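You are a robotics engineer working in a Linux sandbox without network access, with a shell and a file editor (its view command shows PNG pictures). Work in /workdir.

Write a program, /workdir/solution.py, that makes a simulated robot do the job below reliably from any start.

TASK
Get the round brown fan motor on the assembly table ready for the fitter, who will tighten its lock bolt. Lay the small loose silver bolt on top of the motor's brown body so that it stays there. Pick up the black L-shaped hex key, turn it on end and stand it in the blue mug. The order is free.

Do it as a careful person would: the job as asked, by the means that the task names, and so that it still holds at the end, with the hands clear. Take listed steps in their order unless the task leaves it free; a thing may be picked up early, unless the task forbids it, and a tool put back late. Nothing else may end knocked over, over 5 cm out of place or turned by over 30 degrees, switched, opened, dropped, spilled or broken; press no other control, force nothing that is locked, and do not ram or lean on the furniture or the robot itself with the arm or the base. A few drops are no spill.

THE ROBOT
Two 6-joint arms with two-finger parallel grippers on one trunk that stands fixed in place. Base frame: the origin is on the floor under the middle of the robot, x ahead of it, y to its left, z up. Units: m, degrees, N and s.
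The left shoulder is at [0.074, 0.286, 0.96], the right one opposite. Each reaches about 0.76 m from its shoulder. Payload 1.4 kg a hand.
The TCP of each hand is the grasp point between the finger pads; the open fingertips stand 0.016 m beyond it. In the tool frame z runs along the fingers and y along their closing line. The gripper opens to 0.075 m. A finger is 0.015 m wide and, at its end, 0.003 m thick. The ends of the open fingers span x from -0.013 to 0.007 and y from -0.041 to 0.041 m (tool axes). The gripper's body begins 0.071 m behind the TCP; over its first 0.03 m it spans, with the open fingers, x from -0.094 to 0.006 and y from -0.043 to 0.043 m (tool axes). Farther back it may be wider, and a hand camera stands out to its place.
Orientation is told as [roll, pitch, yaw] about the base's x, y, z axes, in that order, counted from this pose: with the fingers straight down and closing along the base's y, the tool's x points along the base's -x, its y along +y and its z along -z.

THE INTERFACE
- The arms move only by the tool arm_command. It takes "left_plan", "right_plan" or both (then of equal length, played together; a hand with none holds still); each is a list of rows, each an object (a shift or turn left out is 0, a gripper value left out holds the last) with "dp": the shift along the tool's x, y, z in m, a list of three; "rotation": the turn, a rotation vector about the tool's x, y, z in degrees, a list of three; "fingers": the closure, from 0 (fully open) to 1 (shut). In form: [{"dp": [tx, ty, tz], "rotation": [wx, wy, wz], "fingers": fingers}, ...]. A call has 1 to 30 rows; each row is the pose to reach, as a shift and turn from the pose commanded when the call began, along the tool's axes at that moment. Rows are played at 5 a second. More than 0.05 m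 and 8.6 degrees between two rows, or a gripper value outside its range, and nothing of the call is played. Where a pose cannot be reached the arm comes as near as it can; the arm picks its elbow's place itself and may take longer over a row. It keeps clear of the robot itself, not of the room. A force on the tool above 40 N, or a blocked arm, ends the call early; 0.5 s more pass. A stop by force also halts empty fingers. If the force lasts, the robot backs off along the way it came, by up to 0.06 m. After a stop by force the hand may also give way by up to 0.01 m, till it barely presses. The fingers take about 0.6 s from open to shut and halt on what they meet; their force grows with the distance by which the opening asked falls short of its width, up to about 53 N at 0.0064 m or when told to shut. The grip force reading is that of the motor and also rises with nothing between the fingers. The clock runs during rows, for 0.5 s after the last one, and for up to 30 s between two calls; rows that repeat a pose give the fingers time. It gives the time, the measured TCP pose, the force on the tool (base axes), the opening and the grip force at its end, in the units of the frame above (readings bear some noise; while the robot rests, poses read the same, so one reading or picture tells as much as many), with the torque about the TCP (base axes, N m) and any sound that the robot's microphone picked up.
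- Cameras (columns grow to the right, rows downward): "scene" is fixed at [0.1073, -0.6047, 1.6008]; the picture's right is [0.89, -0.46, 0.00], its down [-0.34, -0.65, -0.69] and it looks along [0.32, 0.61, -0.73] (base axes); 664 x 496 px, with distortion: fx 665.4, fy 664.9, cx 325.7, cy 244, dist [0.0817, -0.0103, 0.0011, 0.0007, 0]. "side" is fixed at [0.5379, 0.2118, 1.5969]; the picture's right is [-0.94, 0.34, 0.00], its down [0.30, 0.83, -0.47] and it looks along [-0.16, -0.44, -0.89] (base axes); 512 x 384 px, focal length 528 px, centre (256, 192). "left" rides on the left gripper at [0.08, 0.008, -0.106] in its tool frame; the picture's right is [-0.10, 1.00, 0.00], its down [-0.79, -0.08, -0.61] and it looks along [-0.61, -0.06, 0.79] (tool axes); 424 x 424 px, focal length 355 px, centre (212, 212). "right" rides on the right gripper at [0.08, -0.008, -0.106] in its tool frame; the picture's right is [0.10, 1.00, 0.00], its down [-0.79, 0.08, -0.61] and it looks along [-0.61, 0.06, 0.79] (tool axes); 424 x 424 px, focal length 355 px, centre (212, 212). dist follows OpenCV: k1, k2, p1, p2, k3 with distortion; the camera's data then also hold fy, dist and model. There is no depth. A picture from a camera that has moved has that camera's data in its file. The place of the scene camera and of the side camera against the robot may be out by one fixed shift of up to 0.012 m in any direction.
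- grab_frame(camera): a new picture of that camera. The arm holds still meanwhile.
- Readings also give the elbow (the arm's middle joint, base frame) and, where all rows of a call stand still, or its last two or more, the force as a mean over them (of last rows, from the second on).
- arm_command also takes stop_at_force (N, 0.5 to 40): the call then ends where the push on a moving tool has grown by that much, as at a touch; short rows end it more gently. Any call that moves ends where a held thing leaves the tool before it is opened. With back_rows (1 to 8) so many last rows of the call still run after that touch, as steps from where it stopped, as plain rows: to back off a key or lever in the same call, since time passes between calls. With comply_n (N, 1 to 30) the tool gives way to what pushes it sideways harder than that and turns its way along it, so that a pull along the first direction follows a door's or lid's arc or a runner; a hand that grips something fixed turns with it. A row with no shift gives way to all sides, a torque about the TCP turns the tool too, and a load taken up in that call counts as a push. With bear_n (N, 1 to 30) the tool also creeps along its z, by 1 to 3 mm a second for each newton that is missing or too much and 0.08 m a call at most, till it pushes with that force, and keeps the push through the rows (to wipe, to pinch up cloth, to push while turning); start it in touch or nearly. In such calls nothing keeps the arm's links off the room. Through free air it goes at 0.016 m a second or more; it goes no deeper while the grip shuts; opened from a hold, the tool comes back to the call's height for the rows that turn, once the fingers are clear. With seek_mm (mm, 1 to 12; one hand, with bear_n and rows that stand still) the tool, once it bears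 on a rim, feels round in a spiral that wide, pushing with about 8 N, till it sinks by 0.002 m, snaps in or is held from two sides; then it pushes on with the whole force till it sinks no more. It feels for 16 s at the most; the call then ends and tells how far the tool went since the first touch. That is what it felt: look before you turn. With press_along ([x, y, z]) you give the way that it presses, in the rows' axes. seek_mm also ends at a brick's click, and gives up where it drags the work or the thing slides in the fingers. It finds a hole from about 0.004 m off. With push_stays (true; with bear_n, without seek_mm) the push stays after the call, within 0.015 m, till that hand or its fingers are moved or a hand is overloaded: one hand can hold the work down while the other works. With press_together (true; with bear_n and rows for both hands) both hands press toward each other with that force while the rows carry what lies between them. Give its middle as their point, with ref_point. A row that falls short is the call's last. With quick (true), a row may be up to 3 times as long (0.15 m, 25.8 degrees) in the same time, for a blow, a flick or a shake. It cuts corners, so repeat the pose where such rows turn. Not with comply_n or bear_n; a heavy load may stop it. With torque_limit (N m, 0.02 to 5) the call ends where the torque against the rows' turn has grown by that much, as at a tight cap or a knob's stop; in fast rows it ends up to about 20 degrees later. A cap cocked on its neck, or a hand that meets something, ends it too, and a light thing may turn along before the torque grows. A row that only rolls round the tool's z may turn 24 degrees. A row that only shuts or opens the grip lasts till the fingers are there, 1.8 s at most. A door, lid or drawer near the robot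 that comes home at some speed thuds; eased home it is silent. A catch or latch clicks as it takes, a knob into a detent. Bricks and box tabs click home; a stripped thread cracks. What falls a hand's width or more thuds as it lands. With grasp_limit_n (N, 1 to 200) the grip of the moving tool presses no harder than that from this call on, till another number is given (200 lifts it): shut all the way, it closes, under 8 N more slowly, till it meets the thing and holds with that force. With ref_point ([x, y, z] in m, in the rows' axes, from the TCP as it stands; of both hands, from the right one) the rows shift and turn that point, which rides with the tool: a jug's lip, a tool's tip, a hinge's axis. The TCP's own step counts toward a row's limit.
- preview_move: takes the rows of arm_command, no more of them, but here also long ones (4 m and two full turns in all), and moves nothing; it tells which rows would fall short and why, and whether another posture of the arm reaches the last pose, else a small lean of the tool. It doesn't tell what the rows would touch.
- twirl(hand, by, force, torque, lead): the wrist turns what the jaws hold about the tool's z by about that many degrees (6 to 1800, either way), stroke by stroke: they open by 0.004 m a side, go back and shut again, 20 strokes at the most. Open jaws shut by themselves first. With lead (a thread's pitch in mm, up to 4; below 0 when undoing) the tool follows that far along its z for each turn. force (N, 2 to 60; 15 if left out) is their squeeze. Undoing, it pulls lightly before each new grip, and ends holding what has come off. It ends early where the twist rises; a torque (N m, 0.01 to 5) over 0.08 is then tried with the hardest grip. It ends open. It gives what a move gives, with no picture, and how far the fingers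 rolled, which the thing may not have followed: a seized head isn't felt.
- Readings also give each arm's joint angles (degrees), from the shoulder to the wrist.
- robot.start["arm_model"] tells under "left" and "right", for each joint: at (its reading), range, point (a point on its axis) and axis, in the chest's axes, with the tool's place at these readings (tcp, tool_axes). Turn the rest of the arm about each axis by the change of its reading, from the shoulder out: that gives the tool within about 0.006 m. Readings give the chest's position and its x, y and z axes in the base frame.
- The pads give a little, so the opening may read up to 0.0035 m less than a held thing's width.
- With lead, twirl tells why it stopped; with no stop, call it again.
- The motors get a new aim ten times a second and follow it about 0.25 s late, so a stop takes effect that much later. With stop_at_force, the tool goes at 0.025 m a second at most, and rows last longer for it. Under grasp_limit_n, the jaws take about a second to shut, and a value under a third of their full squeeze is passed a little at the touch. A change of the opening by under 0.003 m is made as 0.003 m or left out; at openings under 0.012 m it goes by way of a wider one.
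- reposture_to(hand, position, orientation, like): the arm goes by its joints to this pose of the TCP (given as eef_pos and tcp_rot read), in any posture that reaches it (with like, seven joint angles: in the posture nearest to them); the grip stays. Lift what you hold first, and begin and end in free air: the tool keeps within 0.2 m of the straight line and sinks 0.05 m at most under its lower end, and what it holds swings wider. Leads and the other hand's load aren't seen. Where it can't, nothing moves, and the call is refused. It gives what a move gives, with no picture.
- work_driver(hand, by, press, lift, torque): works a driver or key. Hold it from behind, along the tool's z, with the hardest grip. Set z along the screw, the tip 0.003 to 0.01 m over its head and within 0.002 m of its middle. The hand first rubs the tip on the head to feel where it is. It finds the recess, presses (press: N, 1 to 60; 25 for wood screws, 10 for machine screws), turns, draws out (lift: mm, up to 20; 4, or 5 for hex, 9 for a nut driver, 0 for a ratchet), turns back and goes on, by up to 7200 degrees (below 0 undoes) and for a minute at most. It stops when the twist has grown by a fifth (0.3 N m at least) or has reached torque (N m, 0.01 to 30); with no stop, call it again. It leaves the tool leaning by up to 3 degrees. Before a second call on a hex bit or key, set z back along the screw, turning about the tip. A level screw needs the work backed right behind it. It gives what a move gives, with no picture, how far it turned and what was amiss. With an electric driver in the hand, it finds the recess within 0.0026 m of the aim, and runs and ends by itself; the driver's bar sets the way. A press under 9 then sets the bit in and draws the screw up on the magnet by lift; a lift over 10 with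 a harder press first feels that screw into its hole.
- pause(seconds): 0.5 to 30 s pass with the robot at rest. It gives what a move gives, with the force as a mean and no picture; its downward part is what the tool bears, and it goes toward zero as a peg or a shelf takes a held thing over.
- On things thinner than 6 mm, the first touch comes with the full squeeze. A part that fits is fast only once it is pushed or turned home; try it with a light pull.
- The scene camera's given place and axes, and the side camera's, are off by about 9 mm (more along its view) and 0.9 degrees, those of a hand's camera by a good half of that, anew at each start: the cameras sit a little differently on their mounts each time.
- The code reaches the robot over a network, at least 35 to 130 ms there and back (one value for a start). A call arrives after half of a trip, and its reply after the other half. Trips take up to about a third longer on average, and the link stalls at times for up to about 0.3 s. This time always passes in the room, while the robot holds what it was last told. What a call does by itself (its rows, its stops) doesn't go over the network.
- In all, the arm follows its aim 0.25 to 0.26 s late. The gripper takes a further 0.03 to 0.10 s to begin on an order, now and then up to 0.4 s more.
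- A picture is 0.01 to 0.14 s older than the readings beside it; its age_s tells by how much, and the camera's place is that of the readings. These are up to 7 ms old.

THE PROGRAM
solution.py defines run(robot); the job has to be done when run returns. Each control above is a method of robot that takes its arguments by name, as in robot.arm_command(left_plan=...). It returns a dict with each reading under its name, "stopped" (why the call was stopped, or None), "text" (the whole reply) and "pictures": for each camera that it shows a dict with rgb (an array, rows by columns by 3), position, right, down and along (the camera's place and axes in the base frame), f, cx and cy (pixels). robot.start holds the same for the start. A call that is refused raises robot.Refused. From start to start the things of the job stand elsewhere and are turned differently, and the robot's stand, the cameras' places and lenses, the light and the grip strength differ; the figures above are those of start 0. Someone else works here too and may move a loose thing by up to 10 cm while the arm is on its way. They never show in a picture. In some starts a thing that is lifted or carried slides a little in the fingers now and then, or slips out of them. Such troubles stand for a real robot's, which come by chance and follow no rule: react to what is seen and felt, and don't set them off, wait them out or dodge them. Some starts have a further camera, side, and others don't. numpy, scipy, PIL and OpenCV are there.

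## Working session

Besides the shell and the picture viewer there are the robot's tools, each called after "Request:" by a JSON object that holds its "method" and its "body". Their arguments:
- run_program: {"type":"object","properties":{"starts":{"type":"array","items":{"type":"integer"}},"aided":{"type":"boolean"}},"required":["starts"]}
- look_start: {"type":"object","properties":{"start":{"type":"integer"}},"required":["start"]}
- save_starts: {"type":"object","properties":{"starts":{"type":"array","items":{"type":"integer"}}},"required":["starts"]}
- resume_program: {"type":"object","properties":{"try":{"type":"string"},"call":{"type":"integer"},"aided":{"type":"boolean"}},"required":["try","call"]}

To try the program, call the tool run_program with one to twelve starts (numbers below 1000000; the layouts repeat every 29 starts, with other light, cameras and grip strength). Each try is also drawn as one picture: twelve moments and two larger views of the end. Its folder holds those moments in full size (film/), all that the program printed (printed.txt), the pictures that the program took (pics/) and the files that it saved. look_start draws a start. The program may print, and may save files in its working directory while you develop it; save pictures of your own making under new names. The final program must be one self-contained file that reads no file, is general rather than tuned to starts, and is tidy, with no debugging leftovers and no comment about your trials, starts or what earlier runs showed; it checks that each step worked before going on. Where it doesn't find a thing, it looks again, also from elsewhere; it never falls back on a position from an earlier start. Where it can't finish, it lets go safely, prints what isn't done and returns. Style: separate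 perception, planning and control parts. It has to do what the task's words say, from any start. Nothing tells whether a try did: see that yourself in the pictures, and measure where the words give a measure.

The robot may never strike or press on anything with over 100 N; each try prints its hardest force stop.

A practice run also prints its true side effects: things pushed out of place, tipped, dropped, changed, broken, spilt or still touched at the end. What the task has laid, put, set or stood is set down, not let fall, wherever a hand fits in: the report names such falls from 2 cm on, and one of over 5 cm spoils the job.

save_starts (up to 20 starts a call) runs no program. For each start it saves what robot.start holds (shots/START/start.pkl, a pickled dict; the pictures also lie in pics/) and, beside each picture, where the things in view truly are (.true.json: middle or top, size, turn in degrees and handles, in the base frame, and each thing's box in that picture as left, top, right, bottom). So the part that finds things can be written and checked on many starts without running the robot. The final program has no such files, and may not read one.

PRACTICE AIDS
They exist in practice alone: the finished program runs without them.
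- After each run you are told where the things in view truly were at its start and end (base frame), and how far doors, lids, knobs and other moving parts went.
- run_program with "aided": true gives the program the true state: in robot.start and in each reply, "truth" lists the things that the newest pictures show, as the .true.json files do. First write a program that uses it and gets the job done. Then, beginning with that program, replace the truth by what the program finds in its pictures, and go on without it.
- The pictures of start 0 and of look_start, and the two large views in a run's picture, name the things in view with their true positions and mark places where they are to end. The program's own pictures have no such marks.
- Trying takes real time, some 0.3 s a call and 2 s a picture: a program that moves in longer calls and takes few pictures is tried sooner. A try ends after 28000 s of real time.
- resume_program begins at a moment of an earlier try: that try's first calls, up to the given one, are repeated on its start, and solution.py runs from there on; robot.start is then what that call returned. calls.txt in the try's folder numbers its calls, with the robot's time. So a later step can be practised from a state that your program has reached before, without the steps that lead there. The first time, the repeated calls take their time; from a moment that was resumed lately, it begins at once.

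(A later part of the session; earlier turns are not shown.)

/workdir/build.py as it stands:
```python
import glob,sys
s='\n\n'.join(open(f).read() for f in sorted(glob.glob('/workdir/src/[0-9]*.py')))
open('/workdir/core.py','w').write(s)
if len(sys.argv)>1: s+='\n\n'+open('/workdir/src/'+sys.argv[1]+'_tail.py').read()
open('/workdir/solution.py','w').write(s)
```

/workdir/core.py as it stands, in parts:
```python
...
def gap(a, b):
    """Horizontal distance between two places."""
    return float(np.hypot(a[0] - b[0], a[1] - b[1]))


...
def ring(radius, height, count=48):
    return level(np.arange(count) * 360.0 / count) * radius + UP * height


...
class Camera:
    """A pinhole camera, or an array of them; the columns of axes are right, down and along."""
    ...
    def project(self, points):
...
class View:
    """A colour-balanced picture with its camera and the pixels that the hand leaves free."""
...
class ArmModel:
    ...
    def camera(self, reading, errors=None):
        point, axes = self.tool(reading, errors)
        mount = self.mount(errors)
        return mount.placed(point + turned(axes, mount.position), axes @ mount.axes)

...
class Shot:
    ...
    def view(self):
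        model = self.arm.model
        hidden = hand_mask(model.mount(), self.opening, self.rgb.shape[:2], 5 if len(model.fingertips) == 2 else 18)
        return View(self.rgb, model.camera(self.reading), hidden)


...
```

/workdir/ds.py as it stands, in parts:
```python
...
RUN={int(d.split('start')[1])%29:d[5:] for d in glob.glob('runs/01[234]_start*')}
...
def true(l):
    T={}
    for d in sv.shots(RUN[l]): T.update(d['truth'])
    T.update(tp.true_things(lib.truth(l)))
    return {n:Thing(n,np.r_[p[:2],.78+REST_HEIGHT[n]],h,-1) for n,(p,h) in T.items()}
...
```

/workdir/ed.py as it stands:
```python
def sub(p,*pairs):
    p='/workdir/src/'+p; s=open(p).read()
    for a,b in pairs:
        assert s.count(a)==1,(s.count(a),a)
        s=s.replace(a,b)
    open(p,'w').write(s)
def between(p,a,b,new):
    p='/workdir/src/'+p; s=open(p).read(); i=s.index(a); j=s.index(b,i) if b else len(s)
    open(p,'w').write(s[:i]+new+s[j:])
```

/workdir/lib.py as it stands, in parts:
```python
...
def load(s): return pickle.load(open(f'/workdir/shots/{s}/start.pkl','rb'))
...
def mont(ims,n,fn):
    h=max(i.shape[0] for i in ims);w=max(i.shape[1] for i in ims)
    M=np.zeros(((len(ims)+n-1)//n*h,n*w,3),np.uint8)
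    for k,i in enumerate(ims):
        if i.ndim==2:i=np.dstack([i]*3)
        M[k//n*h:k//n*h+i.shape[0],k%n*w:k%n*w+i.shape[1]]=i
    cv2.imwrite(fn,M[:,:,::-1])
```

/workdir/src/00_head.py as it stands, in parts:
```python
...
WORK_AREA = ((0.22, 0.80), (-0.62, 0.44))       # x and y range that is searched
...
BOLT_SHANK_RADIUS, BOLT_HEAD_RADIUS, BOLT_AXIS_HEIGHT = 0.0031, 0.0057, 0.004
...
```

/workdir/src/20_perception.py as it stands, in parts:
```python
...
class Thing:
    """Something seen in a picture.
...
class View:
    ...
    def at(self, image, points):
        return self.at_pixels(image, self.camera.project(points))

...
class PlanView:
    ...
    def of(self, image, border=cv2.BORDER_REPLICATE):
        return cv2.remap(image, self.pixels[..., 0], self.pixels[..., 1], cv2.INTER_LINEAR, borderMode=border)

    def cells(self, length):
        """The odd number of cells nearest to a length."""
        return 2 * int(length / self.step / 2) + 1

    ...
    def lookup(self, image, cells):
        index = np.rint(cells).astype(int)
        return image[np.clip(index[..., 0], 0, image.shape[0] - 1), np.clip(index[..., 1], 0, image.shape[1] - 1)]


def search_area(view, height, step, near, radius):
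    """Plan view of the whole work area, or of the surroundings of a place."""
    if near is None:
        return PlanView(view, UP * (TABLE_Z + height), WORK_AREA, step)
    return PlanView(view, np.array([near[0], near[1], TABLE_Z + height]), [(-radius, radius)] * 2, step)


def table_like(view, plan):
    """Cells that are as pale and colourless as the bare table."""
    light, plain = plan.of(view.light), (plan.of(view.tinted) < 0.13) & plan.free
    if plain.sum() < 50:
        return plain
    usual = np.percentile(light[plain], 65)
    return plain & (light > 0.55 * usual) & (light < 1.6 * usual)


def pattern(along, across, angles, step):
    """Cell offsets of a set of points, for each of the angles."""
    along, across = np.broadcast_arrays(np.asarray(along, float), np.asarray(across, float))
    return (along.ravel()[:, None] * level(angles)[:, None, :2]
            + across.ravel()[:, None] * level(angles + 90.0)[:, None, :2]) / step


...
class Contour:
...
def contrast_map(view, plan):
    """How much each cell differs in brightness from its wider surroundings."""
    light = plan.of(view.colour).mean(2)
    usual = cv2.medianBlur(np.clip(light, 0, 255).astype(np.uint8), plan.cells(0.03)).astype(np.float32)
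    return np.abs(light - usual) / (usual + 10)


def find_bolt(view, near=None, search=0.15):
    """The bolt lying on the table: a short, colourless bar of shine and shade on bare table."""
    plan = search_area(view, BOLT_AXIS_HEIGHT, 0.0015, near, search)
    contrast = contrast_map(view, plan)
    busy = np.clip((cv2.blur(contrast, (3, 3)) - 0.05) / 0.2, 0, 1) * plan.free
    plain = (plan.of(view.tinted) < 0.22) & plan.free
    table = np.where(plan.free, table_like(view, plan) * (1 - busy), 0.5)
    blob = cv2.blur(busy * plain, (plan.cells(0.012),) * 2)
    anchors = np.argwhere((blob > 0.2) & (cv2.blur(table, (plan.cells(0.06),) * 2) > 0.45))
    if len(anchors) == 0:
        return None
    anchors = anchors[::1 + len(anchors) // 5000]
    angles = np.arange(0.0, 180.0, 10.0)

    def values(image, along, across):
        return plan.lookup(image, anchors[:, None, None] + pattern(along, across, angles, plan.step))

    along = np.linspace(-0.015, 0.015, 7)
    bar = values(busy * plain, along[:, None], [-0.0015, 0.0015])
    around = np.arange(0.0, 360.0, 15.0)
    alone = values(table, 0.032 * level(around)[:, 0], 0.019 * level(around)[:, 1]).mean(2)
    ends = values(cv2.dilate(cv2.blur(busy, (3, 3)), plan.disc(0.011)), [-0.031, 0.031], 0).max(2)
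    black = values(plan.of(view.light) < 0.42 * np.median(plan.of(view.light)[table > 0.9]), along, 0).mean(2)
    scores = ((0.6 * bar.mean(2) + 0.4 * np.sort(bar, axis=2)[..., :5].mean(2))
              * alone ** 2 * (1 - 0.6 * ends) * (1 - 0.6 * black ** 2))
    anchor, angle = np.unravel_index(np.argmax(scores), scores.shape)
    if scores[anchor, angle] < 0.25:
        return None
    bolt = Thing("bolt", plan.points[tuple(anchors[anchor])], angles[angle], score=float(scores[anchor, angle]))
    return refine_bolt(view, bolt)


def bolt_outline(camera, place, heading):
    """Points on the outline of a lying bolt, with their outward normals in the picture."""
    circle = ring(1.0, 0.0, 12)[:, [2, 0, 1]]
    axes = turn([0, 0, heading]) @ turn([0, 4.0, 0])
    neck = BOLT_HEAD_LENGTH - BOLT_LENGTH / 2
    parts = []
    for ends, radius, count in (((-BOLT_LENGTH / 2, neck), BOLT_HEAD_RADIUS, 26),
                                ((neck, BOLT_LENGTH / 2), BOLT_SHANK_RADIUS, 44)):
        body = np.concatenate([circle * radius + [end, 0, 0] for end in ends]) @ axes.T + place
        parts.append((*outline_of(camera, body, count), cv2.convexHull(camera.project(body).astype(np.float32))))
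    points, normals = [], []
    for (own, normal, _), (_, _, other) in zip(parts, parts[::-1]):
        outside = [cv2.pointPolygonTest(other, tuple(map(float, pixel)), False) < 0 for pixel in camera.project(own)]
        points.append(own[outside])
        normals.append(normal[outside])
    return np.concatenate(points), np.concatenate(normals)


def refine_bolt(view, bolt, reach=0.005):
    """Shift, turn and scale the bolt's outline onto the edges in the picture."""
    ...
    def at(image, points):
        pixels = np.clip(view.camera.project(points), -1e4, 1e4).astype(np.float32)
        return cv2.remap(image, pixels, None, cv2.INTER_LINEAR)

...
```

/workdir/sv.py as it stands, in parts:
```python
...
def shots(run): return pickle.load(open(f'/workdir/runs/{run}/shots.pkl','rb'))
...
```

```bash
cd /workdir && cat src/60_job.py src/dev_tail.py; cat ds.py bf.py cov.py tr.sh sv.py ed.py
```

```text
# ---------------------------------------------------------------------------
# The job
# ---------------------------------------------------------------------------
APPROACH = (0.035, 0.022, 0.012)
ATTEMPTS = 3


def required(plan, what):
    if plan is None:
        raise Setback(f"no way to {what}")
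    return plan


def pick_up(bench, arm, name, plan):
    """Take a lying thing; plan gives the grip for the thing as last seen."""
    grip = plan(bench.home_in(arm, name, lambda thing: plan(thing).pose))
    arm.set_opening(grip.opening)
    bench.travel(arm, grip.pose.raised(APPROACH[0]))
    for _ in range(3):
        grip = grip_like(grip, bench.planner(arm), required(bench.confirm(arm, name), f"find the {name} where it was"))
        arm.lower_to(grip.pose, APPROACH[1:])
        if not arm.feel_down() or arm.pose.point[2] > grip.pose.point[2] + 0.012:
            raise Setback(f"the fingers did not find the table at the {name}")
        bench.calibration.add_touch(arm.model, arm.reading)
        grip = grip_like(grip, bench.planner(arm), bench.reread())
        miss = np.abs((arm.pose.point - grip.pose.point) @ turn(UP * grip.pose.yaw))
        if miss[0] < 0.004 and miss[1] < 0.007:
            break
        arm.move(grip.pose.raised(APPROACH[0] + 0.01))
    else:
        raise Setback(f"the fingers kept missing the {name}")
    slip = (grip.pose.point - arm.pose.point) @ grip.pose.axes * [1, 0, 1]
    arm.close_on(replace(grip, load=grip.load + np.r_[slip, 0.0]))
    bench.calibration.forget(name)
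    arm.move(arm.pose.raised(0.06), row_shift=0.015)


def over_holder(bench, arm, pose, holder):
    """The pose, corrected by a close look at the motor or the mug that it was planned on."""
    before = bench.things[holder]
    after = bench.confirm(arm, holder)
    return pose if after is None else pose.shifted(after.place - before.place)


def set_down(arm, pose, heights, release, tolerance):
    """Lower the held thing until it is borne, and let go only if that is at the expected height."""
    arm.lower_to(pose, heights)
    borne = arm.feel_down()
    arm.check_load()
    if not borne or not -tolerance[0] < arm.pose.point[2] - pose.point[2] < tolerance[1]:
        raise Setback(f"the {arm.grip.thing.name} did not come to rest at the height expected")
    arm.let_go(release)


def withdraw(arm, shift):
    arm.move(arm.pose.shifted(shift), row_shift=0.01)
    arm.let_go(FULL_OPENING)


def nearest_arm(bench, name):
    if name not in bench.things:
        return bench.arms["left" if name in ("key", "mug") else "right"]
    return min(bench.arms.values(), key=lambda arm: gap(arm.kinematics.base, bench.things[name].place))


def choose_arm(bench, holder, name, plan, least_worth):
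    """An arm whose plan is worth enough once it has seen both things for itself, or None."""
    def worth(arm):
        grip = plan(bench.planner(arm))
        return -np.inf if grip is None else grip.worth

    for wanted in (holder, name):
        if wanted not in bench.things:
            bench.locate(nearest_arm(bench, wanted), wanted)
    if max(map(worth, bench.arms.values())) < least_worth:
        bench.locate(nearest_arm(bench, name), name)
    for arm in sorted(bench.arms.values(), key=worth, reverse=True):
        if worth(arm) >= least_worth:
            bench.locate(arm, holder)
            bench.locate(arm, name)
            bench.map_furniture()
            if worth(arm) >= least_worth - 0.1:
                return arm
    return None


# --- the key ---------------------------------------------------------------
def shift_key(bench):
    """Lay the key anew where and how an arm can take it for the mug."""
    things = bench.things
    least_x = min(middle_of(things[name])[0] for name in ("key", "bolt", "motor", "mug") if name in things) + 0.02
    choices = [(arm, plan_key_shift(bench.planner(arm), things["key"], bench.planner(next_arm), things["mug"], least_x))
               for arm in bench.arms.values() for next_arm in bench.arms.values()]
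    arm, (grip, rest) = required(max((choice for choice in choices if choice[1]), default=None,
                                     key=lambda choice: choice[1][0].worth), "take the key")
    key = bench.locate(arm, "key")
    if gap(key.place, grip.thing.place) > 0.04:
        return
    pick_up(bench, arm, "key", lambda key: grip_like(grip, bench.planner(arm), key))
    bench.travel(arm, rest.raised(APPROACH[0]))
    set_down(arm, rest, APPROACH[1:], KEY_OPENING, (0.012, 0.015))
    withdraw(arm, 0.06 * UP)
    things["key"] = replace(things["key"], place=rest.point + rest.axes @ grip.load[0, :3],
                            heading=rest.yaw + 180.0 * grip.reverse)


def fetch_key(bench):
    def plan(planner):
        return plan_key_grip(planner, bench.things["key"], bench.things["mug"])

    for _ in range(3):
        arm = choose_arm(bench, "mug", "key", plan, LEAST_KEY_WORTH)
        if arm:
            pick_up(bench, arm, "key", lambda key: required(plan(bench.planner(arm)), "take the key"))
            return arm
        shift_key(bench)
    raise Setback("no good grip on the key")


def stand_key(bench, arm):
    def plan(mug):
        return required(plan_key_stand(bench.planner(arm), mug, arm.grip), "reach into the mug")[0]

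    pose = plan(bench.home_in(arm, "mug", plan))
    bench.travel(arm, pose.raised(KEY_ENTRY_HEIGHT + 0.01))
    arm.lower_to(pose.shifted(-0.008 * level(pose.yaw)), (0.09, 0.06, 0.032))
    pose = over_holder(bench, arm, pose, "mug")
    set_down(arm, pose, (0.02, 0.011), KEY_RELEASE, (0.012, 0.02))
    withdraw(arm, 0.015 * UP - 0.05 * pose.axes[:, 2])


# --- the bolt --------------------------------------------------------------
def fetch_bolt(bench):
    def plan(planner):
        grip = plan_bolt_grip(planner, bench.things["bolt"])
        seat = grip and plan_bolt_seat(planner, bench.things["motor"], grip)
        return seat and replace(grip, worth=grip.worth + seat[1])

    arm = required(choose_arm(bench, "motor", "bolt", plan, -1.0), "take the bolt to the motor")
    pick_up(bench, arm, "bolt", lambda bolt: required(plan(bench.planner(arm)), "take the bolt"))
    return arm


def lay_bolt(bench, arm):
    def plan(motor):
        return required(plan_bolt_seat(bench.planner(arm), motor, arm.grip), "reach the motor's top")[0]

    pose = plan(bench.home_in(arm, "motor", plan))
    clear = 0.05 * UP - 0.015 * level(pose.yaw)
    bench.travel(arm, pose.shifted(clear))
    arm.lower_to(pose.shifted(-0.005 * level(pose.yaw)), (0.03,))
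    pose = over_holder(bench, arm, pose, "motor")
    set_down(arm, pose, (0.02, 0.011), BOLT_RELEASE, (0.009, 0.012))
    withdraw(arm, clear)


# --- the whole -------------------------------------------------------------
@dataclass
class Chore:
    wording: str
    holder: str
    fetch: callable
    deliver: callable
    evidence: callable


CHORES = (Chore("stand the hex key in the mug", "mug", fetch_key, stand_key, key_in_mug),
          Chore("lay the bolt on the motor", "motor", fetch_bolt, lay_bolt, bolt_on_motor))


def is_done(bench, arm, chore):
    """Look at the motor or the mug, from other sides if need be, and judge the result."""
    holder = bench.things.get(chore.holder) or bench.locate(arm, chore.holder)
    for swing in (0.0, 40.0, -40.0):
        holder = (bench.look_at(arm, holder.name, holder.place, bench.CHECK_LOOK, arm.kinematics.facing(holder.place) + swing)
                  or bench.locate(arm, holder.name))
        if chore.evidence(bench.last_shot.view(), holder) > 0.65:
            return True
    return False


def recover(bench):
    """After a setback: lift the hands that are down, and open those that hold nothing."""
    for arm in bench.arms.values():
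        if arm.grip is not None and arm.opening < arm.grip.least_width:
            arm.grip = None
        if arm.grip is not None:
            arm.move(arm.pose.raised(max(TABLE_Z + 0.2 - arm.pose.point[2], 0.0)), row_shift=0.015)
        elif arm.opening < FULL_OPENING - 0.005:
            arm.let_go(max(arm.opening, KEY_OPENING))
            withdraw(arm, 0.05 * UP)


def carry_out(bench, chore):
    arm = None
    for _ in range(ATTEMPTS):
        try:
            recover(bench)
            if arm is None or arm.grip is None:
                arm = chore.fetch(bench)
            chore.deliver(bench, arm)
            if is_done(bench, arm, chore):
                return True
        except Setback as setback:
            print(f"Trying again: {setback}")
    return False


def run(robot):
    bench = Bench(robot)
    bench.survey()
    for chore in CHORES:
        if not carry_out(bench, chore):
            print(f"Not done: {chore.wording}")
    for arm in bench.arms.values():
        bench.park(arm)
import sys, time, pickle; sys.path.insert(0,'/workdir')
import dev
_run=run; _T={}; _R=[None]; _shots=[]
def _true(T):
    for t in T or []:
        if 'centre' not in t: continue
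        n=t['name']; c=np.array(t['centre']); y=t['yaw']
        if n=='fan motor': _T['motor']=(c*[1,1,0]+UP*.78,None,t)
        if n=='enamel mug': _T['mug']=((c-0.016*level(y))*[1,1,0]+UP*.78,y,t)
        if n=='hex key': _T['key']=(c+.0447*level(y)-.0152*level(y+90),y+180,t)
        if n=='mounting bolt': _T['bolt']=(c,y,t)
_f=open('trace.txt','w')
def _p(*a): print(len(_R[0].log)-1,*a,file=_f,flush=True)
def _ps(p): return f'({p.point[0]:.3f} {p.point[1]:.3f} {p.point[2]:.3f} y{p.yaw:.0f} l{p.lean:.0f})'
def _ts(t):
    if t is None: return 'None'
    s=f'{t.place.round(3)} h{t.heading or 0:.0f} s{t.score:.2f}'
    if t.name in _T: s+=f' err{((t.place-_T[t.name][0])*1e3).round(0)}'
    return s
def _wrap(o,n,f):
    g=getattr(o,n) if not isinstance(o,dict) else o[n]
    def w(*a,**k):
        r=g(*a,**k); _true(_R[0].log[-1][2].get('truth')); f(r,*a,**k); return r
    if isinstance(o,dict): o[n]=w
    else: setattr(o,n,w)
def _gl(r,b,arm,name,near,search):
    _p('glance',arm.hand,name,_ts(r),_ps(arm.pose),f'mis{b.calibration.misfit:.0f} n{len(b.calibration.rests)} t{len(arm.model.fingertips)}')
    _keep(b.last_shot,name,r,near)
def _keep(s,name,r,near=None):
    c=s.arm.model; cam=c.camera(s.reading); m=c.mount()
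    _shots.append(dict(i=len(_R[0].log)-1,name=name,rgb=s.rgb,cam=(cam.position,cam.axes,cam.focal,cam.centre),mount=(m.position,m.axes,m.focal,m.centre),opening=s.opening,near=near,found=r and (r.place,r.heading,r.score),hand=s.arm.hand,read=(s.reading.point,s.reading.axes),truth={k:v[:2] for k,v in _T.items()}))
_wrap(Bench,'glance',_gl)
_cf=Bench.confirm
def _cf2(b,arm,name):
    t=b.things[name]; r=_cf(b,arm,name); _true(_R[0].log[-1][2].get('truth'))
    _p('confirm',name,_ts(r),'shift',r and ((r.place-t.place)*1e3).round(1)); _keep(b.last_shot,name,r,(t.place,t.heading,t.side)); _shots[-1]['confirm']=1
    return r
Bench.confirm=_cf2
def _sv(r,b):
    _p('survey',*[f'\n     {n} {_ts(t)}' for n,t in b.things.items()],'tote',len(b.tote),b.tote[:,1].max() if len(b.tote) else '')
    for s in b.survey_shots: _keep(s,'survey',None)
_wrap(Bench,'survey',_sv)
_wrap(Bench,'map_furniture',lambda r,b:_p('post',_ts(b.things.get('post'))))
_wrap(Bench,'travel',lambda r,b,arm,g:np.linalg.norm(arm.pose.point-g.point)>.02 and _p('TRAVEL MISS',arm.hand,_ps(g),_ps(arm.pose)))
_last=[None]
_wrap(Arm,'lower_to',lambda r,arm,p,h:(_last.__setitem__(0,p),_p('lower',_ps(p),'miss',((arm.pose.point-p.point)*1e3).round(1))))
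def _fd(r,arm):
    _p('feel',r,'miss',((arm.pose.point-_last[0].point)*1e3).round(1),'F',arm.force,'w',arm.opening)
    if EXTRA and arm.grip: rgb,rd=arm.picture(); _keep(Shot(arm,rgb,rd,arm.opening),'feel',None); _true(_R[0].log[-1][2].get('truth')); _p('   held',_tr(arm.grip.thing.name))
_wrap(Arm,'feel_down',_fd)
def _co(r,arm,g):
    _p('closed',arm.opening,'rev',g.reverse,'worth',round(g.worth,2),'miss',((arm.pose.point-g.pose.point)@g.pose.axes*1e3).round(1))
_wrap(Arm,'close_on',_co)
def _tr(n): t=_T.get(n); return '' if t is None else [t[2].get(k) for k in('centre','yaw','tilt','foot_top_z')]
for _c in CHORES: _wrap(_c,'evidence',lambda r,v,t,_n=_c.evidence.__name__:(_p(_n,round(r,2),_tr(_n[:_n.index('_')])),_shots[-1].update(name=_n,evidence=r)))
_wrap(globals(),'shift_key',lambda r,b:_p('shifted key'))
def _init(s,*a): Exception.__init__(s,*a); _p('SETBACK',*a)
Setback.__init__=_init
EXTRA=True
def run(robot):
    _R[0]=dev.Rec(robot); _true(robot.start.get('truth')); t0=time.process_time()
    try: _run(_R[0])
    finally:
        _p('cpu',round(time.process_time()-t0)); pickle.dump(_shots,open('shots.pkl','wb'))
        for n,k,o in _R[0].log[1:]:
            if k.get('camera') in('left','right'): o['pictures']={}
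        _R[0].save()
"survey data set: layout -> run"
import glob,pickle,lib,tp,sv
from core import *
RUN={int(d.split('start')[1])%29:d[5:] for d in glob.glob('runs/01[234]_start*')}
def found(l): return pickle.load(open(f'runs/{RUN[l]}/things.pkl','rb'))
def true(l):
    T={}
    for d in sv.shots(RUN[l]): T.update(d['truth'])
    T.update(tp.true_things(lib.truth(l)))
    return {n:Thing(n,np.r_[p[:2],.78+REST_HEIGHT[n]],h,-1) for n,(p,h) in T.items()}
if __name__=='__main__':
    for l in range(29):
        f=found(l); T=true(l); s=f'{l:2d} '
        for n in('motor','mug','key','bolt'):
            s+=f' {n} '+(f'{gap(f["things"][n][0],T[n].place)*1e3:3.0f}' if n in f['things'] else '---')
        t=f['tote']; print(s,' post',f['things'].get('post',[np.zeros(3)])[0][:2].round(3),open(f'runs/{RUN[l]}/trace.txt').readline().split()[-1],'tote',len(t),t[:,1].max().round(2) if len(t) else '','side',f['things'].get('key',[0,0,0])[2])
"bolt finder on all survey shots + fixed cameras: montage of false ones"
from ds import *
ims=[]; miss=[]; ok=[]; none=[]
for l in range(29):
    T=true(l)['bolt']; st=pickle.load(open(f'runs/{RUN[l]}/log.pkl','rb'))[0][2]; hit=0
    V=[(sv.view(d),d['rgb'],d['hand'][0]+str(i)) for i,d in enumerate(sv.shots(RUN[l]))]+[(View(p['rgb'],Camera.of(p)),p['rgb'],c[:2]) for c,p in st['pictures'].items() if c in('scene','side')]
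    for v,rgb,n in V:
        t=find_bolt(v); vis=v.at(v.free,T.place+ring(.025,0,8)).min()>.99
        if t and gap(t.place,T.place)<.04: ok.append(t.score); hit+=t.score>.6 and n[0]!='s'; continue
        if vis and n[0]!='s': miss.append(f'{l}{n}')
        if t and t.score>.45:
            u=v.camera.project(t.place); im=cv2.getRectSubPix(rgb,(70,70),tuple(map(float,u))); im=cv2.resize(im,(140,140)); cv2.putText(im,f'{l}{n} {t.score:.2f} {t.place[0]:.2f}',(2,12),0,.4,(255,255,0),1); ims.append(im)
    if not hit: none.append(l)
print('ok',len(ok),np.percentile(ok,[5,20,50]).round(2),'miss',miss,'no hand hit',none,'false',len(ims))
if ims: lib.mont(ims[:36],9,'view/a.png')
from tp import *
import time
POST={}
def things_of(s):
    T=true_things(lib.truth(s))
    th={n:Thing(n,p,h,-1) for n,(p,h) in T.items()}
    return th
if __name__=='__main__':
  for s in range(29):
    st=lib.load(s); th=things_of(s); ob=obstacles_of(th,[]); line=f'{s:2d} '; t0=time.time()
    for h in('left','right'):
        P=Planner(Kinematics(st,h),nominal(st,h),ob,.075)
        g=plan_bolt_grip(P,th['bolt']); se=g and plan_bolt_seat(P,th['motor'],g)
        line+=f'| {h[0]} bolt '+(f'{g.worth:4.2f} l{g.pose.lean:3.0f} ' if g else ' '*10)+(f'{se[1]:4.2f} l{se[0].lean:3.0f}' if se else ' '*9)
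        g=plan_key_grip(P,th['key'],th['mug']); se=g and plan_key_stand(P,th['mug'],g)
        line+=' key '+(f'{g.worth:5.2f} r{int(g.reverse)} l{g.pose.lean:3.0f}>{se[0].lean:3.0f} ' if g else ' '*18)
    print(line,round(time.time()-t0,1))
#!/bin/bash
# tr.sh runprefix [regex]: compact traces
for d in runs/$1_start*; do echo "== ${d#runs/}"; grep -E "${2:-SETBACK|None|MISS|shifted|held|key_in|bolt_on|cpu|closed|confirm}" $d/trace.txt | cut -c1-150 | sed 's/  */ /g'; done
"sv.py ncols scale filter runs... : montage of kept shots with found marks"
import sys,pickle,lib,cv2,re
from core import *
def shots(run): return pickle.load(open(f'/workdir/runs/{run}/shots.pkl','rb'))
def view(d): return View(d['rgb'],Camera(*d['cam']),hand_mask(Camera(*d['mount']),d['opening'],(424,424),5))
def draw(im,cam,name,place,h):
    if name=='bolt': P=bolt_outline(cam,place,h)[0]
    elif name=='key': P=place+np.linspace(0,KEY_LONG,8)[:,None]*level(h)
    elif name in('motor','bolt_on_motor'): P=np.r_[ring(.0718,.032,24),ring(.008,.115,8)]+place
    else: P=np.r_[ring(RIM_RADIUS,RIM_HEIGHT,24),ring(.039,.002,12)]+place
    for u in cam.project(P): cv2.circle(im,tuple(np.rint(u).astype(int)),1,(255,0,0) if name in('key','bolt') else (0,255,0),-1)
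if __name__=='__main__':
    ims=[]; sc=float(sys.argv[2])
    for run in sys.argv[4:]:
        for d in shots(run):
            if not re.search(sys.argv[3],d['name']+str(d['i'])): continue
            im=d['rgb'].copy()
            if d['found']: draw(im,Camera(*d['cam']),d['name'],*d['found'][:2])
            im=cv2.resize(im,None,fx=sc,fy=sc,interpolation=cv2.INTER_AREA)
            cv2.putText(im,f"{run.split('start')[1]}:{d['i']} {d['name'][:6]} {d.get('evidence',d['found'][2] if d['found'] else 0):.2f}",(3,14),0,.5,(255,255,0),1); ims.append(im)
    lib.mont(ims,int(sys.argv[1]),'/workdir/view/a.png')
def sub(p,*pairs):
    p='/workdir/src/'+p; s=open(p).read()
    for a,b in pairs:
        assert s.count(a)==1,(s.count(a),a)
        s=s.replace(a,b)
    open(p,'w').write(s)
def between(p,a,b,new):
    p='/workdir/src/'+p; s=open(p).read(); i=s.index(a); j=s.index(b,i) if b else len(s)
    open(p,'w').write(s[:i]+new+s[j:])
```

```bash
cd /workdir && python3 build.py dev && time python3 bf.py && python3 ds.py
```

```text
ok 87 [0.53 0.78 0.93] miss ['5r4', '5r5', '6r5', '14r5', '16r5', '20l3', '21r5', '22l3', '26r4'] no hand hit [5, 14, 19, 24] false 128
 0  motor   1 mug  20 key   2 bolt   6  post [0.588 0.26 ] s0.83 tote 0  side -1
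 1  motor   3 mug  44 key  26 bolt   2  post [0.524 0.264] s0.79 tote 1 -0.57 side -1
 2  motor   2 mug  15 key  10 bolt   1  post [0.584 0.312] s0.81 tote 151 -0.45 side -1
 3  motor   9 mug  13 key  11 bolt   5  post [0.576 0.216] s0.80 tote 134 -0.48 side -1
 4  motor   8 mug  27 key   7 bolt   6  post [0.572 0.268] s0.80 tote 2 -0.6 side -1
 5  motor   5 mug  16 key   7 bolt  44  post [0.656 0.312] s0.85 tote 75 -0.45 side -1
 6  motor   8 mug  14 key   4 bolt  75  post [0.652 0.324] s0.78 tote 351 -0.36 side -1
 7  motor  11 mug  25 key   9 bolt  13  post [0.632 0.224] s0.64 tote 152 -0.45 side -1
 8  motor  12 mug  12 key   7 bolt  14  post [0.596 0.26 ] s0.82 tote 1 -0.62 side -1
 9  motor   7 mug  25 key   7 bolt   5  post [0.572 0.268] s0.86 tote 3 -0.6 side -1
10  motor   6 mug  28 key   9 bolt   5  post [0.632 0.272] s0.85 tote 3 -0.59 side -1
11  motor   8 mug  18 key  18 bolt  15  post [0.576 0.22 ] s0.75 tote 13 -0.53 side -1
12  motor   7 mug  23 key  15 bolt   4  post [0.536 0.216] s0.77 tote 0  side -1
13  motor  12 mug   8 key  10 bolt 287  post [0.556 0.264] s0.79 tote 250 -0.45 side -1
14  motor  11 mug  28 key  15 bolt 430  post [0.528 0.268] s0.91 tote 178 -0.44 side -1
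15  motor  12 mug  24 key  14 bolt   8  post [0.52  0.272] s0.62 tote 9 -0.59 side -1
16  motor   4 mug  23 key   5 bolt  40  post [0.648 0.268] s0.94 tote 212 -0.44 side -1
17  motor  15 mug  30 key  16 bolt  11  post [0.584 0.276] s0.90 tote 257 -0.44 side -1
18  motor  12 mug  14 key  14 bolt   6  post [0.564 0.26 ] s0.71 tote 121 -0.47 side -1
19  motor  12 mug  27 key  16 bolt 443  post [0.62  0.268] s0.58 tote 123 -0.47 side -1
20  motor  25 mug  41 key  27 bolt 287  post [0.572 0.196] s0.66 tote 109 -0.48 side -1
21  motor  10 mug  24 key  25 bolt  13  post [0.492 0.308] s0.61 tote 135 -0.39 side -1
22  motor   6 mug  24 key  11 bolt   6  post [0.584 0.272] s0.54 tote 237 -0.45 side -1
23  motor   5 mug  23 key  13 bolt   5  post [0.524 0.264] s0.79 tote 7 -0.59 side -1
24  motor   8 mug  51 key  38 bolt  27  post [0.536 0.244] s0.41 tote 192 -0.47 side -1
25  motor  16 mug  38 key  23 bolt 615  post [0.636 0.232] s0.83 tote 180 -0.48 side -1
26  motor   5 mug  20 key   6 bolt   7  post [0.6   0.324] s0.89 tote 282 -0.41 side -1
27  motor   8 mug  24 key  11 bolt   9  post [0.576 0.264] s0.76 tote 83 -0.47 side -1
28  motor  11 mug  27 key  14 bolt   4  post [0.576 0.32 ] s0.85 tote 4 -0.56 side -1
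real	0m55.314s
user	0m50.544s
sys	0m3.079s
```

View /workdir/view/a.png

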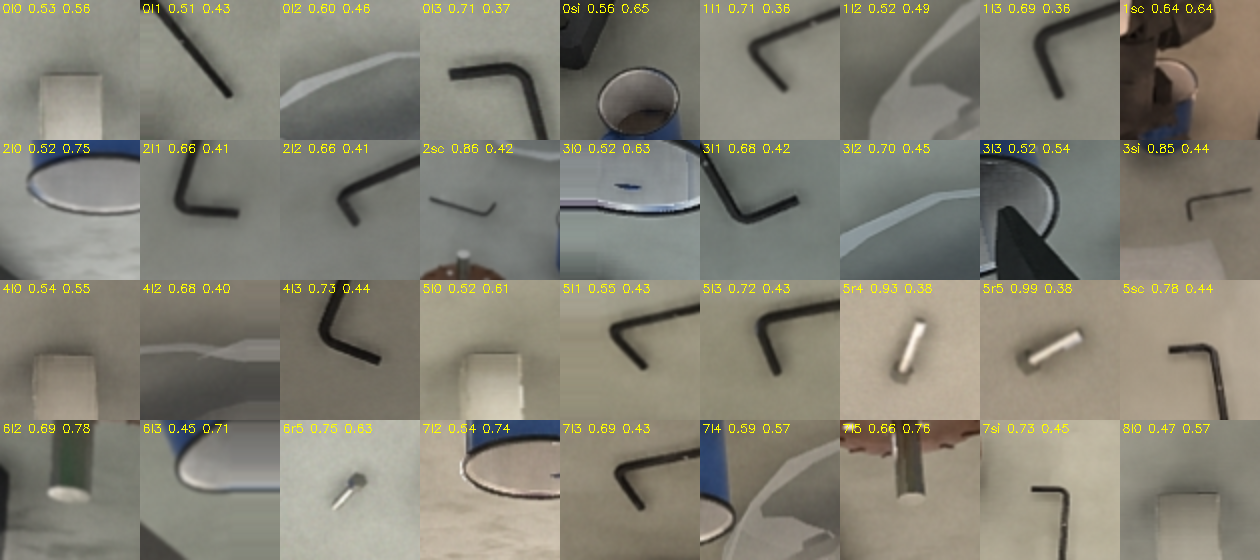

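```bash
cd /workdir && cat > e.py <<'E'
from ed import *
between('20_perception.py','def find_bolt(','def bolt_outline(','''def find_bolt(view, near=None, search=0.15):
    """The bolt lying on the table: a short, colourless bar of shine and shade from which no edge runs on."""
    plan = search_area(view, BOLT_AXIS_HEIGHT, 0.0015, near, search)
    busy = np.clip((cv2.blur(contrast_map(view, plan), (3, 3)) - 0.05) / 0.2, 0, 1) * plan.free
    metal = busy * (plan.of(view.tinted) < 0.22)
    table = np.where(plan.free, table_like(view, plan) * (1 - busy), 0.5)
    anchors = np.argwhere((cv2.blur(metal, (plan.cells(0.012),) * 2) > 0.2) & in_work_area(plan.points)
                          & (cv2.blur(table, (plan.cells(0.06),) * 2) > 0.45))
    if len(anchors) == 0:
        return None
    anchors = anchors[::1 + len(anchors) // 5000]
    angles, along = np.arange(0.0, 180.0, 10.0), np.linspace(-0.015, 0.015, 7)
    bar = plan.lookup(metal, anchors[:, None, None] + pattern(along[:, None], [-0.0015, 0.0015], angles, plan.step))
    bar = 0.6 * bar.mean(2) + 0.4 * np.sort(bar, axis=2)[..., :5].mean(2)
    angles, bar = angles[bar.argmax(1)], bar.max(1)

    def values(image, along, across):
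        return plan.lookup(image, anchors[:, None] + pattern(along, across, angles, plan.step))

    light = plan.of(view.light)
    edges = ndimage.gaussian_gradient_magnitude(np.log(light + 10), 1.0) * ndimage.minimum_filter(plan.free, 7)
    fence = ring(1.0, 0.0, 80)[:, :2].T * [[0.031], [0.019]]
    running_on = values(edges, *fence).max(1) / (values(cv2.dilate(edges, np.ones((5, 5))), along, 0).mean(1) + 1e-6)
    black = values(light < 0.42 * np.median(light[table > 0.45]), along, 0).mean(1)
    scores = bar * values(table, *fence).mean(1) * np.clip(1.5 - 1.5 * running_on, 0, 1) * (1 - 0.5 * black ** 2)
    best = int(np.argmax(scores))
    if scores[best] < 0.25:
        return None
    return refine_bolt(view, Thing("bolt", plan.points[tuple(anchors[best])], angles[best], score=float(scores[best])))


''')
sub('20_perception.py',('def table_like(','''def in_work_area(points):
    low, high = np.transpose(WORK_AREA)
    return ((points[..., :2] >= low) & (points[..., :2] <= high)).all(-1)


def table_like('''))
E
python3 e.py && python3 build.py dev && sed -i 's/gap(t.place,T.place)<.04/gap(t.place,T.place)<.08/; s/t.score>.45/t.score>.3/' bf.py && time python3 bf.py
```

```text
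ok 111 [0.51 0.7  0.92] miss ['20l3'] no hand hit [19] false 84
real	0m56.689s
user	0m52.695s
sys	0m2.162s
```

View /workdir/view/a.png

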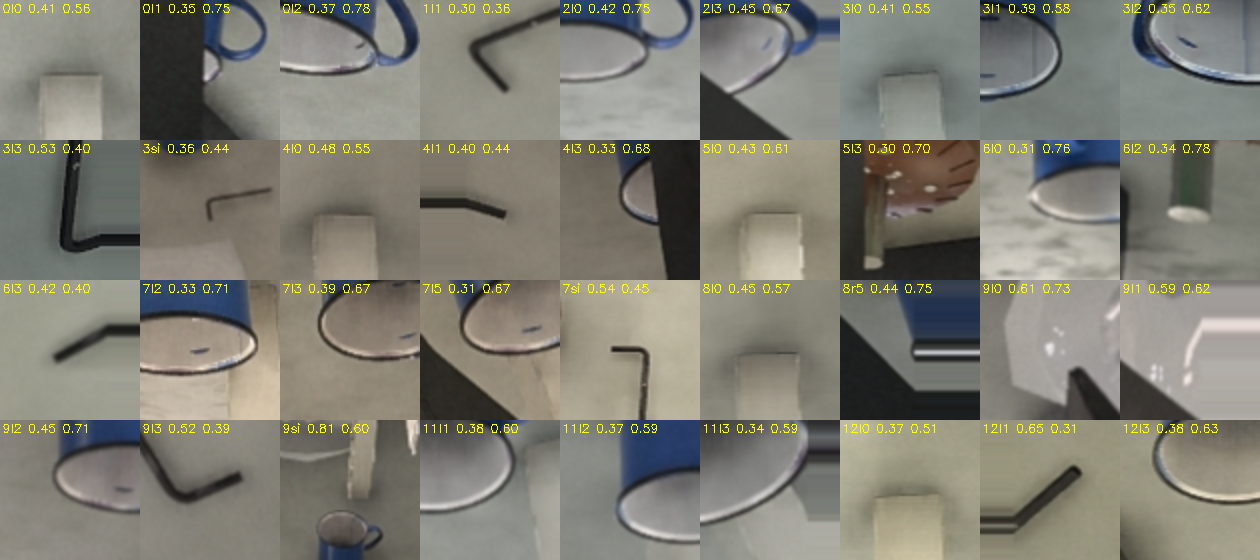

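```bash
cd /workdir && cat > bf2.py <<'E'
from ds import *
import core,inspect
src=inspect.getsource(core.find_bolt)
src=src[:src.index('    best = int')]+'    return plan.points[tuple(anchors.T)],scores,np.c_[bar,values(table,*fence).mean(1),running_on,black,values(plan.free,*fence).mean(1),values(cv2.dilate(light,np.ones((5,5))),along,0).max(1)/np.median(light[table>.45])]\n'
exec(src,core.__dict__)
T_,F_=[],[]
def go(v,T,tag,tol):
    r=core.find_bolt(v)
    if r is None: return
    P,s,f=r; m=np.linalg.norm((P-T)[:,:2],axis=1)<tol
    if m.any() and s[m].max()>.2: i=np.flatnonzero(m)[s[m].argmax()]; T_.append((tag,s[i],f[i]))
    if (~m).any() and s[~m].max()>.3: i=np.flatnonzero(~m)[s[~m].argmax()]; F_.append((tag,s[i],f[i]))
for l in range(29):
    T=true(l)['bolt']; st=pickle.load(open(f'runs/{RUN[l]}/log.pkl','rb'))[0][2]
    for i,d in enumerate(sv.shots(RUN[l])): go(sv.view(d),T.place,f'{l}{d["hand"][0]}{i}',.09)
    for c,p in st['pictures'].items():
        if c in('scene','side'): go(View(p['rgb'],Camera.of(p)),T.place,f'{l}{c[:2]}',.06)
for r in glob.glob('runs/009*')+glob.glob('runs/010*'):
    for d in sv.shots(r[5:]):
        if d['name']=='bolt' and 'bolt' in d['truth']: go(sv.view(d),d['truth']['bolt'][0],'n'+r[14:]+':'+str(d['i']),.04)
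np.set_printoptions(precision=2,suppress=True,linewidth=150)
print('bar table run black free shine')
for n,L in(('true hand',[t for t in T_ if 's' not in t[0] and 'n' not in t[0]]),('true fixed',[t for t in T_ if 's' in t[0]]),('true near',[t for t in T_ if 'n' in t[0]]),('false',F_)):
    print(n,len(L)); print(np.percentile([t[2] for t in L],[0,5,25,50,75,95,100],axis=0))
pickle.dump((T_,F_),open('bf2.pkl','wb'))
E
python3 bf2.py
```

```text
bar table run black free shine
true hand 63
[[0.38 0.64 0.04 0.   0.28 0.86]
 [0.56 0.82 0.05 0.   0.65 0.94]
 [0.79 0.98 0.07 0.   1.   1.26]
 [0.95 1.   0.11 0.   1.   1.57]
 [1.   1.   0.17 0.   1.   1.71]
 [1.   1.   0.32 0.   1.   1.94]
 [1.   1.   0.57 0.14 1.   2.52]]
true fixed 56
[[0.31 0.57 0.05 0.   1.   0.83]
 [0.44 0.88 0.07 0.   1.   0.87]
 [0.74 1.   0.09 0.   1.   1.2 ]
 [0.9  1.   0.13 0.   1.   1.56]
 [0.98 1.   0.2  0.   1.   1.75]
 [1.   1.   0.45 0.14 1.   1.94]
 [1.   1.   0.54 0.14 1.   2.14]]
true near 25
[[0.5  0.95 0.05 0.   1.   0.86]
 [0.71 0.96 0.06 0.   1.   1.09]
 [0.87 1.   0.09 0.   1.   1.48]
 [1.   1.   0.1  0.   1.   1.98]
 [1.   1.   0.19 0.   1.   2.32]
 [1.   1.   0.29 0.   1.   2.75]
 [1.   1.   0.29 0.   1.   3.66]]
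false 146
[[0.33 0.55 0.03 0.   0.24 0.85]
 [0.48 0.65 0.08 0.   0.6  0.9 ]
 [0.75 0.78 0.41 0.   1.   1.05]
 [0.92 0.86 0.56 0.14 1.   1.35]
 [0.98 0.94 0.67 0.29 1.   1.64]
 [1.   0.99 0.72 0.71 1.   2.1 ]
 [1.   1.   0.75 0.86 1.   3.22]]
```

```bash
cd /workdir && cat > e.py <<'E'
from ed import *
sub('20_perception.py',('''    scores = bar * values(table, *fence).mean(1) * np.clip(1.5 - 1.5 * running_on, 0, 1) * (1 - 0.5 * black ** 2)
''','''    alone = values(table * plan.free, *fence).mean(1) ** 3 * np.clip((0.55 - running_on) / 0.3, 0, 1)
    scores = bar * alone * (1 - 0.6 * black)
'''))
E
python3 e.py && python3 build.py dev && time python3 bf.py
```

```text
ok 109 [0.35 0.66 0.9 ] miss ['19r1', '20l3'] no hand hit [19, 24] false 13
real	0m50.936s
user	0m46.755s
sys	0m2.409s
```

View /workdir/view/a.png

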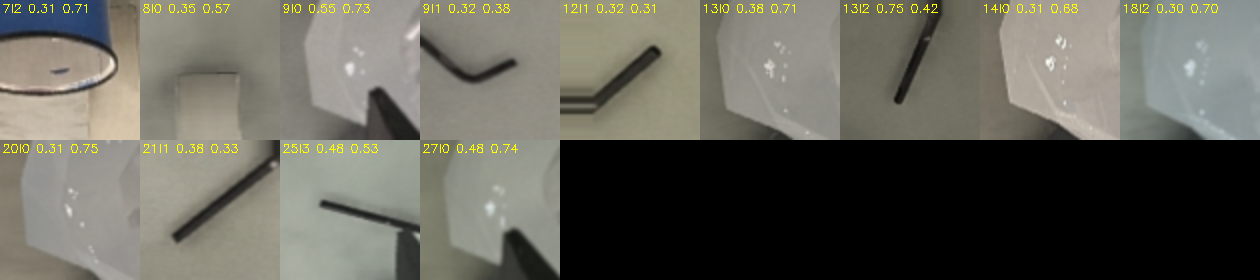

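```bash
cd /workdir && cat > e.py <<'E'
from ed import *
sub('20_perception.py',('''    edges = ndimage.gaussian_gradient_magnitude(np.log(light + 10), 1.0) * ndimage.minimum_filter(plan.free, 7)
''','''    in_sight = ndimage.minimum_filter(plan.free, 5)
    edges = ndimage.gaussian_gradient_magnitude(np.log(light + 10), 1.0) * in_sight
'''),('''    alone = values(table * plan.free, *fence).mean(1) ** 3 * np.clip((0.55 - running_on) / 0.3, 0, 1)
    scores = bar * alone * (1 - 0.6 * black)
''','''    alone = values(table, *fence).mean(1) ** 3 * np.clip((0.55 - running_on) / 0.3, 0, 1)
    scores = bar * alone * (1 - 0.6 * black) * np.where(values(in_sight, *fence).all(1), 1.0, 0.55)
'''))
E
python3 e.py && python3 build.py dev && cat > bf3.py <<'E'
from ds import *
ims=[]; fs=[]
def go(v,rgb,T,tag,tol):
    t=find_bolt(v); vis=v.at(v.free,T+ring(.025,0,8)).min()>.99
    hit=t and gap(t.place,T)<tol
    if t and not hit: fs.append((round(t.score,2),tag))
    if (hit and t.score<.62) or (vis and not hit and 's' not in tag):
        u=v.camera.project(t.place if hit else T); im=cv2.getRectSubPix(rgb,(70,70),tuple(map(float,u))); im=cv2.resize(im,(140,140)); cv2.putText(im,f'{tag} {t.score if hit else 0:.2f}',(2,12),0,.4,(255,255,0),1); ims.append(im)
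for l in range(29):
    T=true(l)['bolt']; st=pickle.load(open(f'runs/{RUN[l]}/log.pkl','rb'))[0][2]
    for i,d in enumerate(sv.shots(RUN[l])): go(sv.view(d),d['rgb'],T.place,f'{l}{d["hand"][0]}{i}',.09)
    for c,p in st['pictures'].items():
        if c in('scene','side'): go(View(p['rgb'],Camera.of(p)),p['rgb'],T.place,f'{l}{c[:2]}',.06)
for r in glob.glob('runs/009*')+glob.glob('runs/010*'):
    for d in sv.shots(r[5:]):
        if d['name']=='bolt' and 'bolt' in d['truth']: go(sv.view(d),d['rgb'],d['truth']['bolt'][0],'n'+r[14:]+':'+str(d['i']),.04)
print(sorted(fs)[::-1][:8]); lib.mont(ims[:36],9,'view/a.png')
E
python3 bf3.py
```

```text
[(0.48, '9l0'), (0.4, '13l2'), (0.38, '13l0'), (0.35, '8l0'), (0.31, '7l2'), (0.31, '20l0'), (0.31, '14l0'), (0.3, '18l2')]
```

View /workdir/view/a.png

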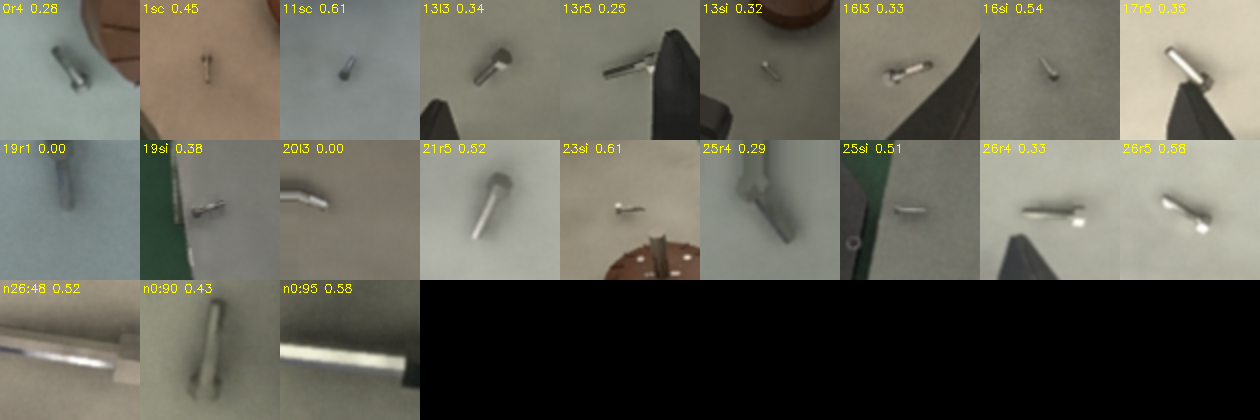

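```bash
cd /workdir && cat > e.py <<'E'
from ed import *
sub('20_perception.py',('''    busy = np.clip((cv2.blur(contrast_map(view, plan), (3, 3)) - 0.05) / 0.2, 0, 1) * plan.free
    metal = busy * (plan.of(view.tinted) < 0.22)
    table = np.where(plan.free, table_like(view, plan) * (1 - busy), 0.5)
''','''    contrast = cv2.blur(contrast_map(view, plan), (3, 3)) * plan.free
    metal = np.clip((contrast - 0.04) / 0.14, 0, 1) * (plan.of(view.tinted) < 0.22)
    table = np.where(plan.free, table_like(view, plan) * np.clip((0.27 - contrast) / 0.2, 0, 1), 0.7)
'''))
E
python3 e.py && python3 build.py dev && python3 bf3.py
```

```text
[(0.62, '9l0'), (0.53, '8l0'), (0.5, '13l0'), (0.44, '22l0'), (0.44, '13l2'), (0.41, '20l0'), (0.39, '25l3'), (0.37, '5l0')]
```

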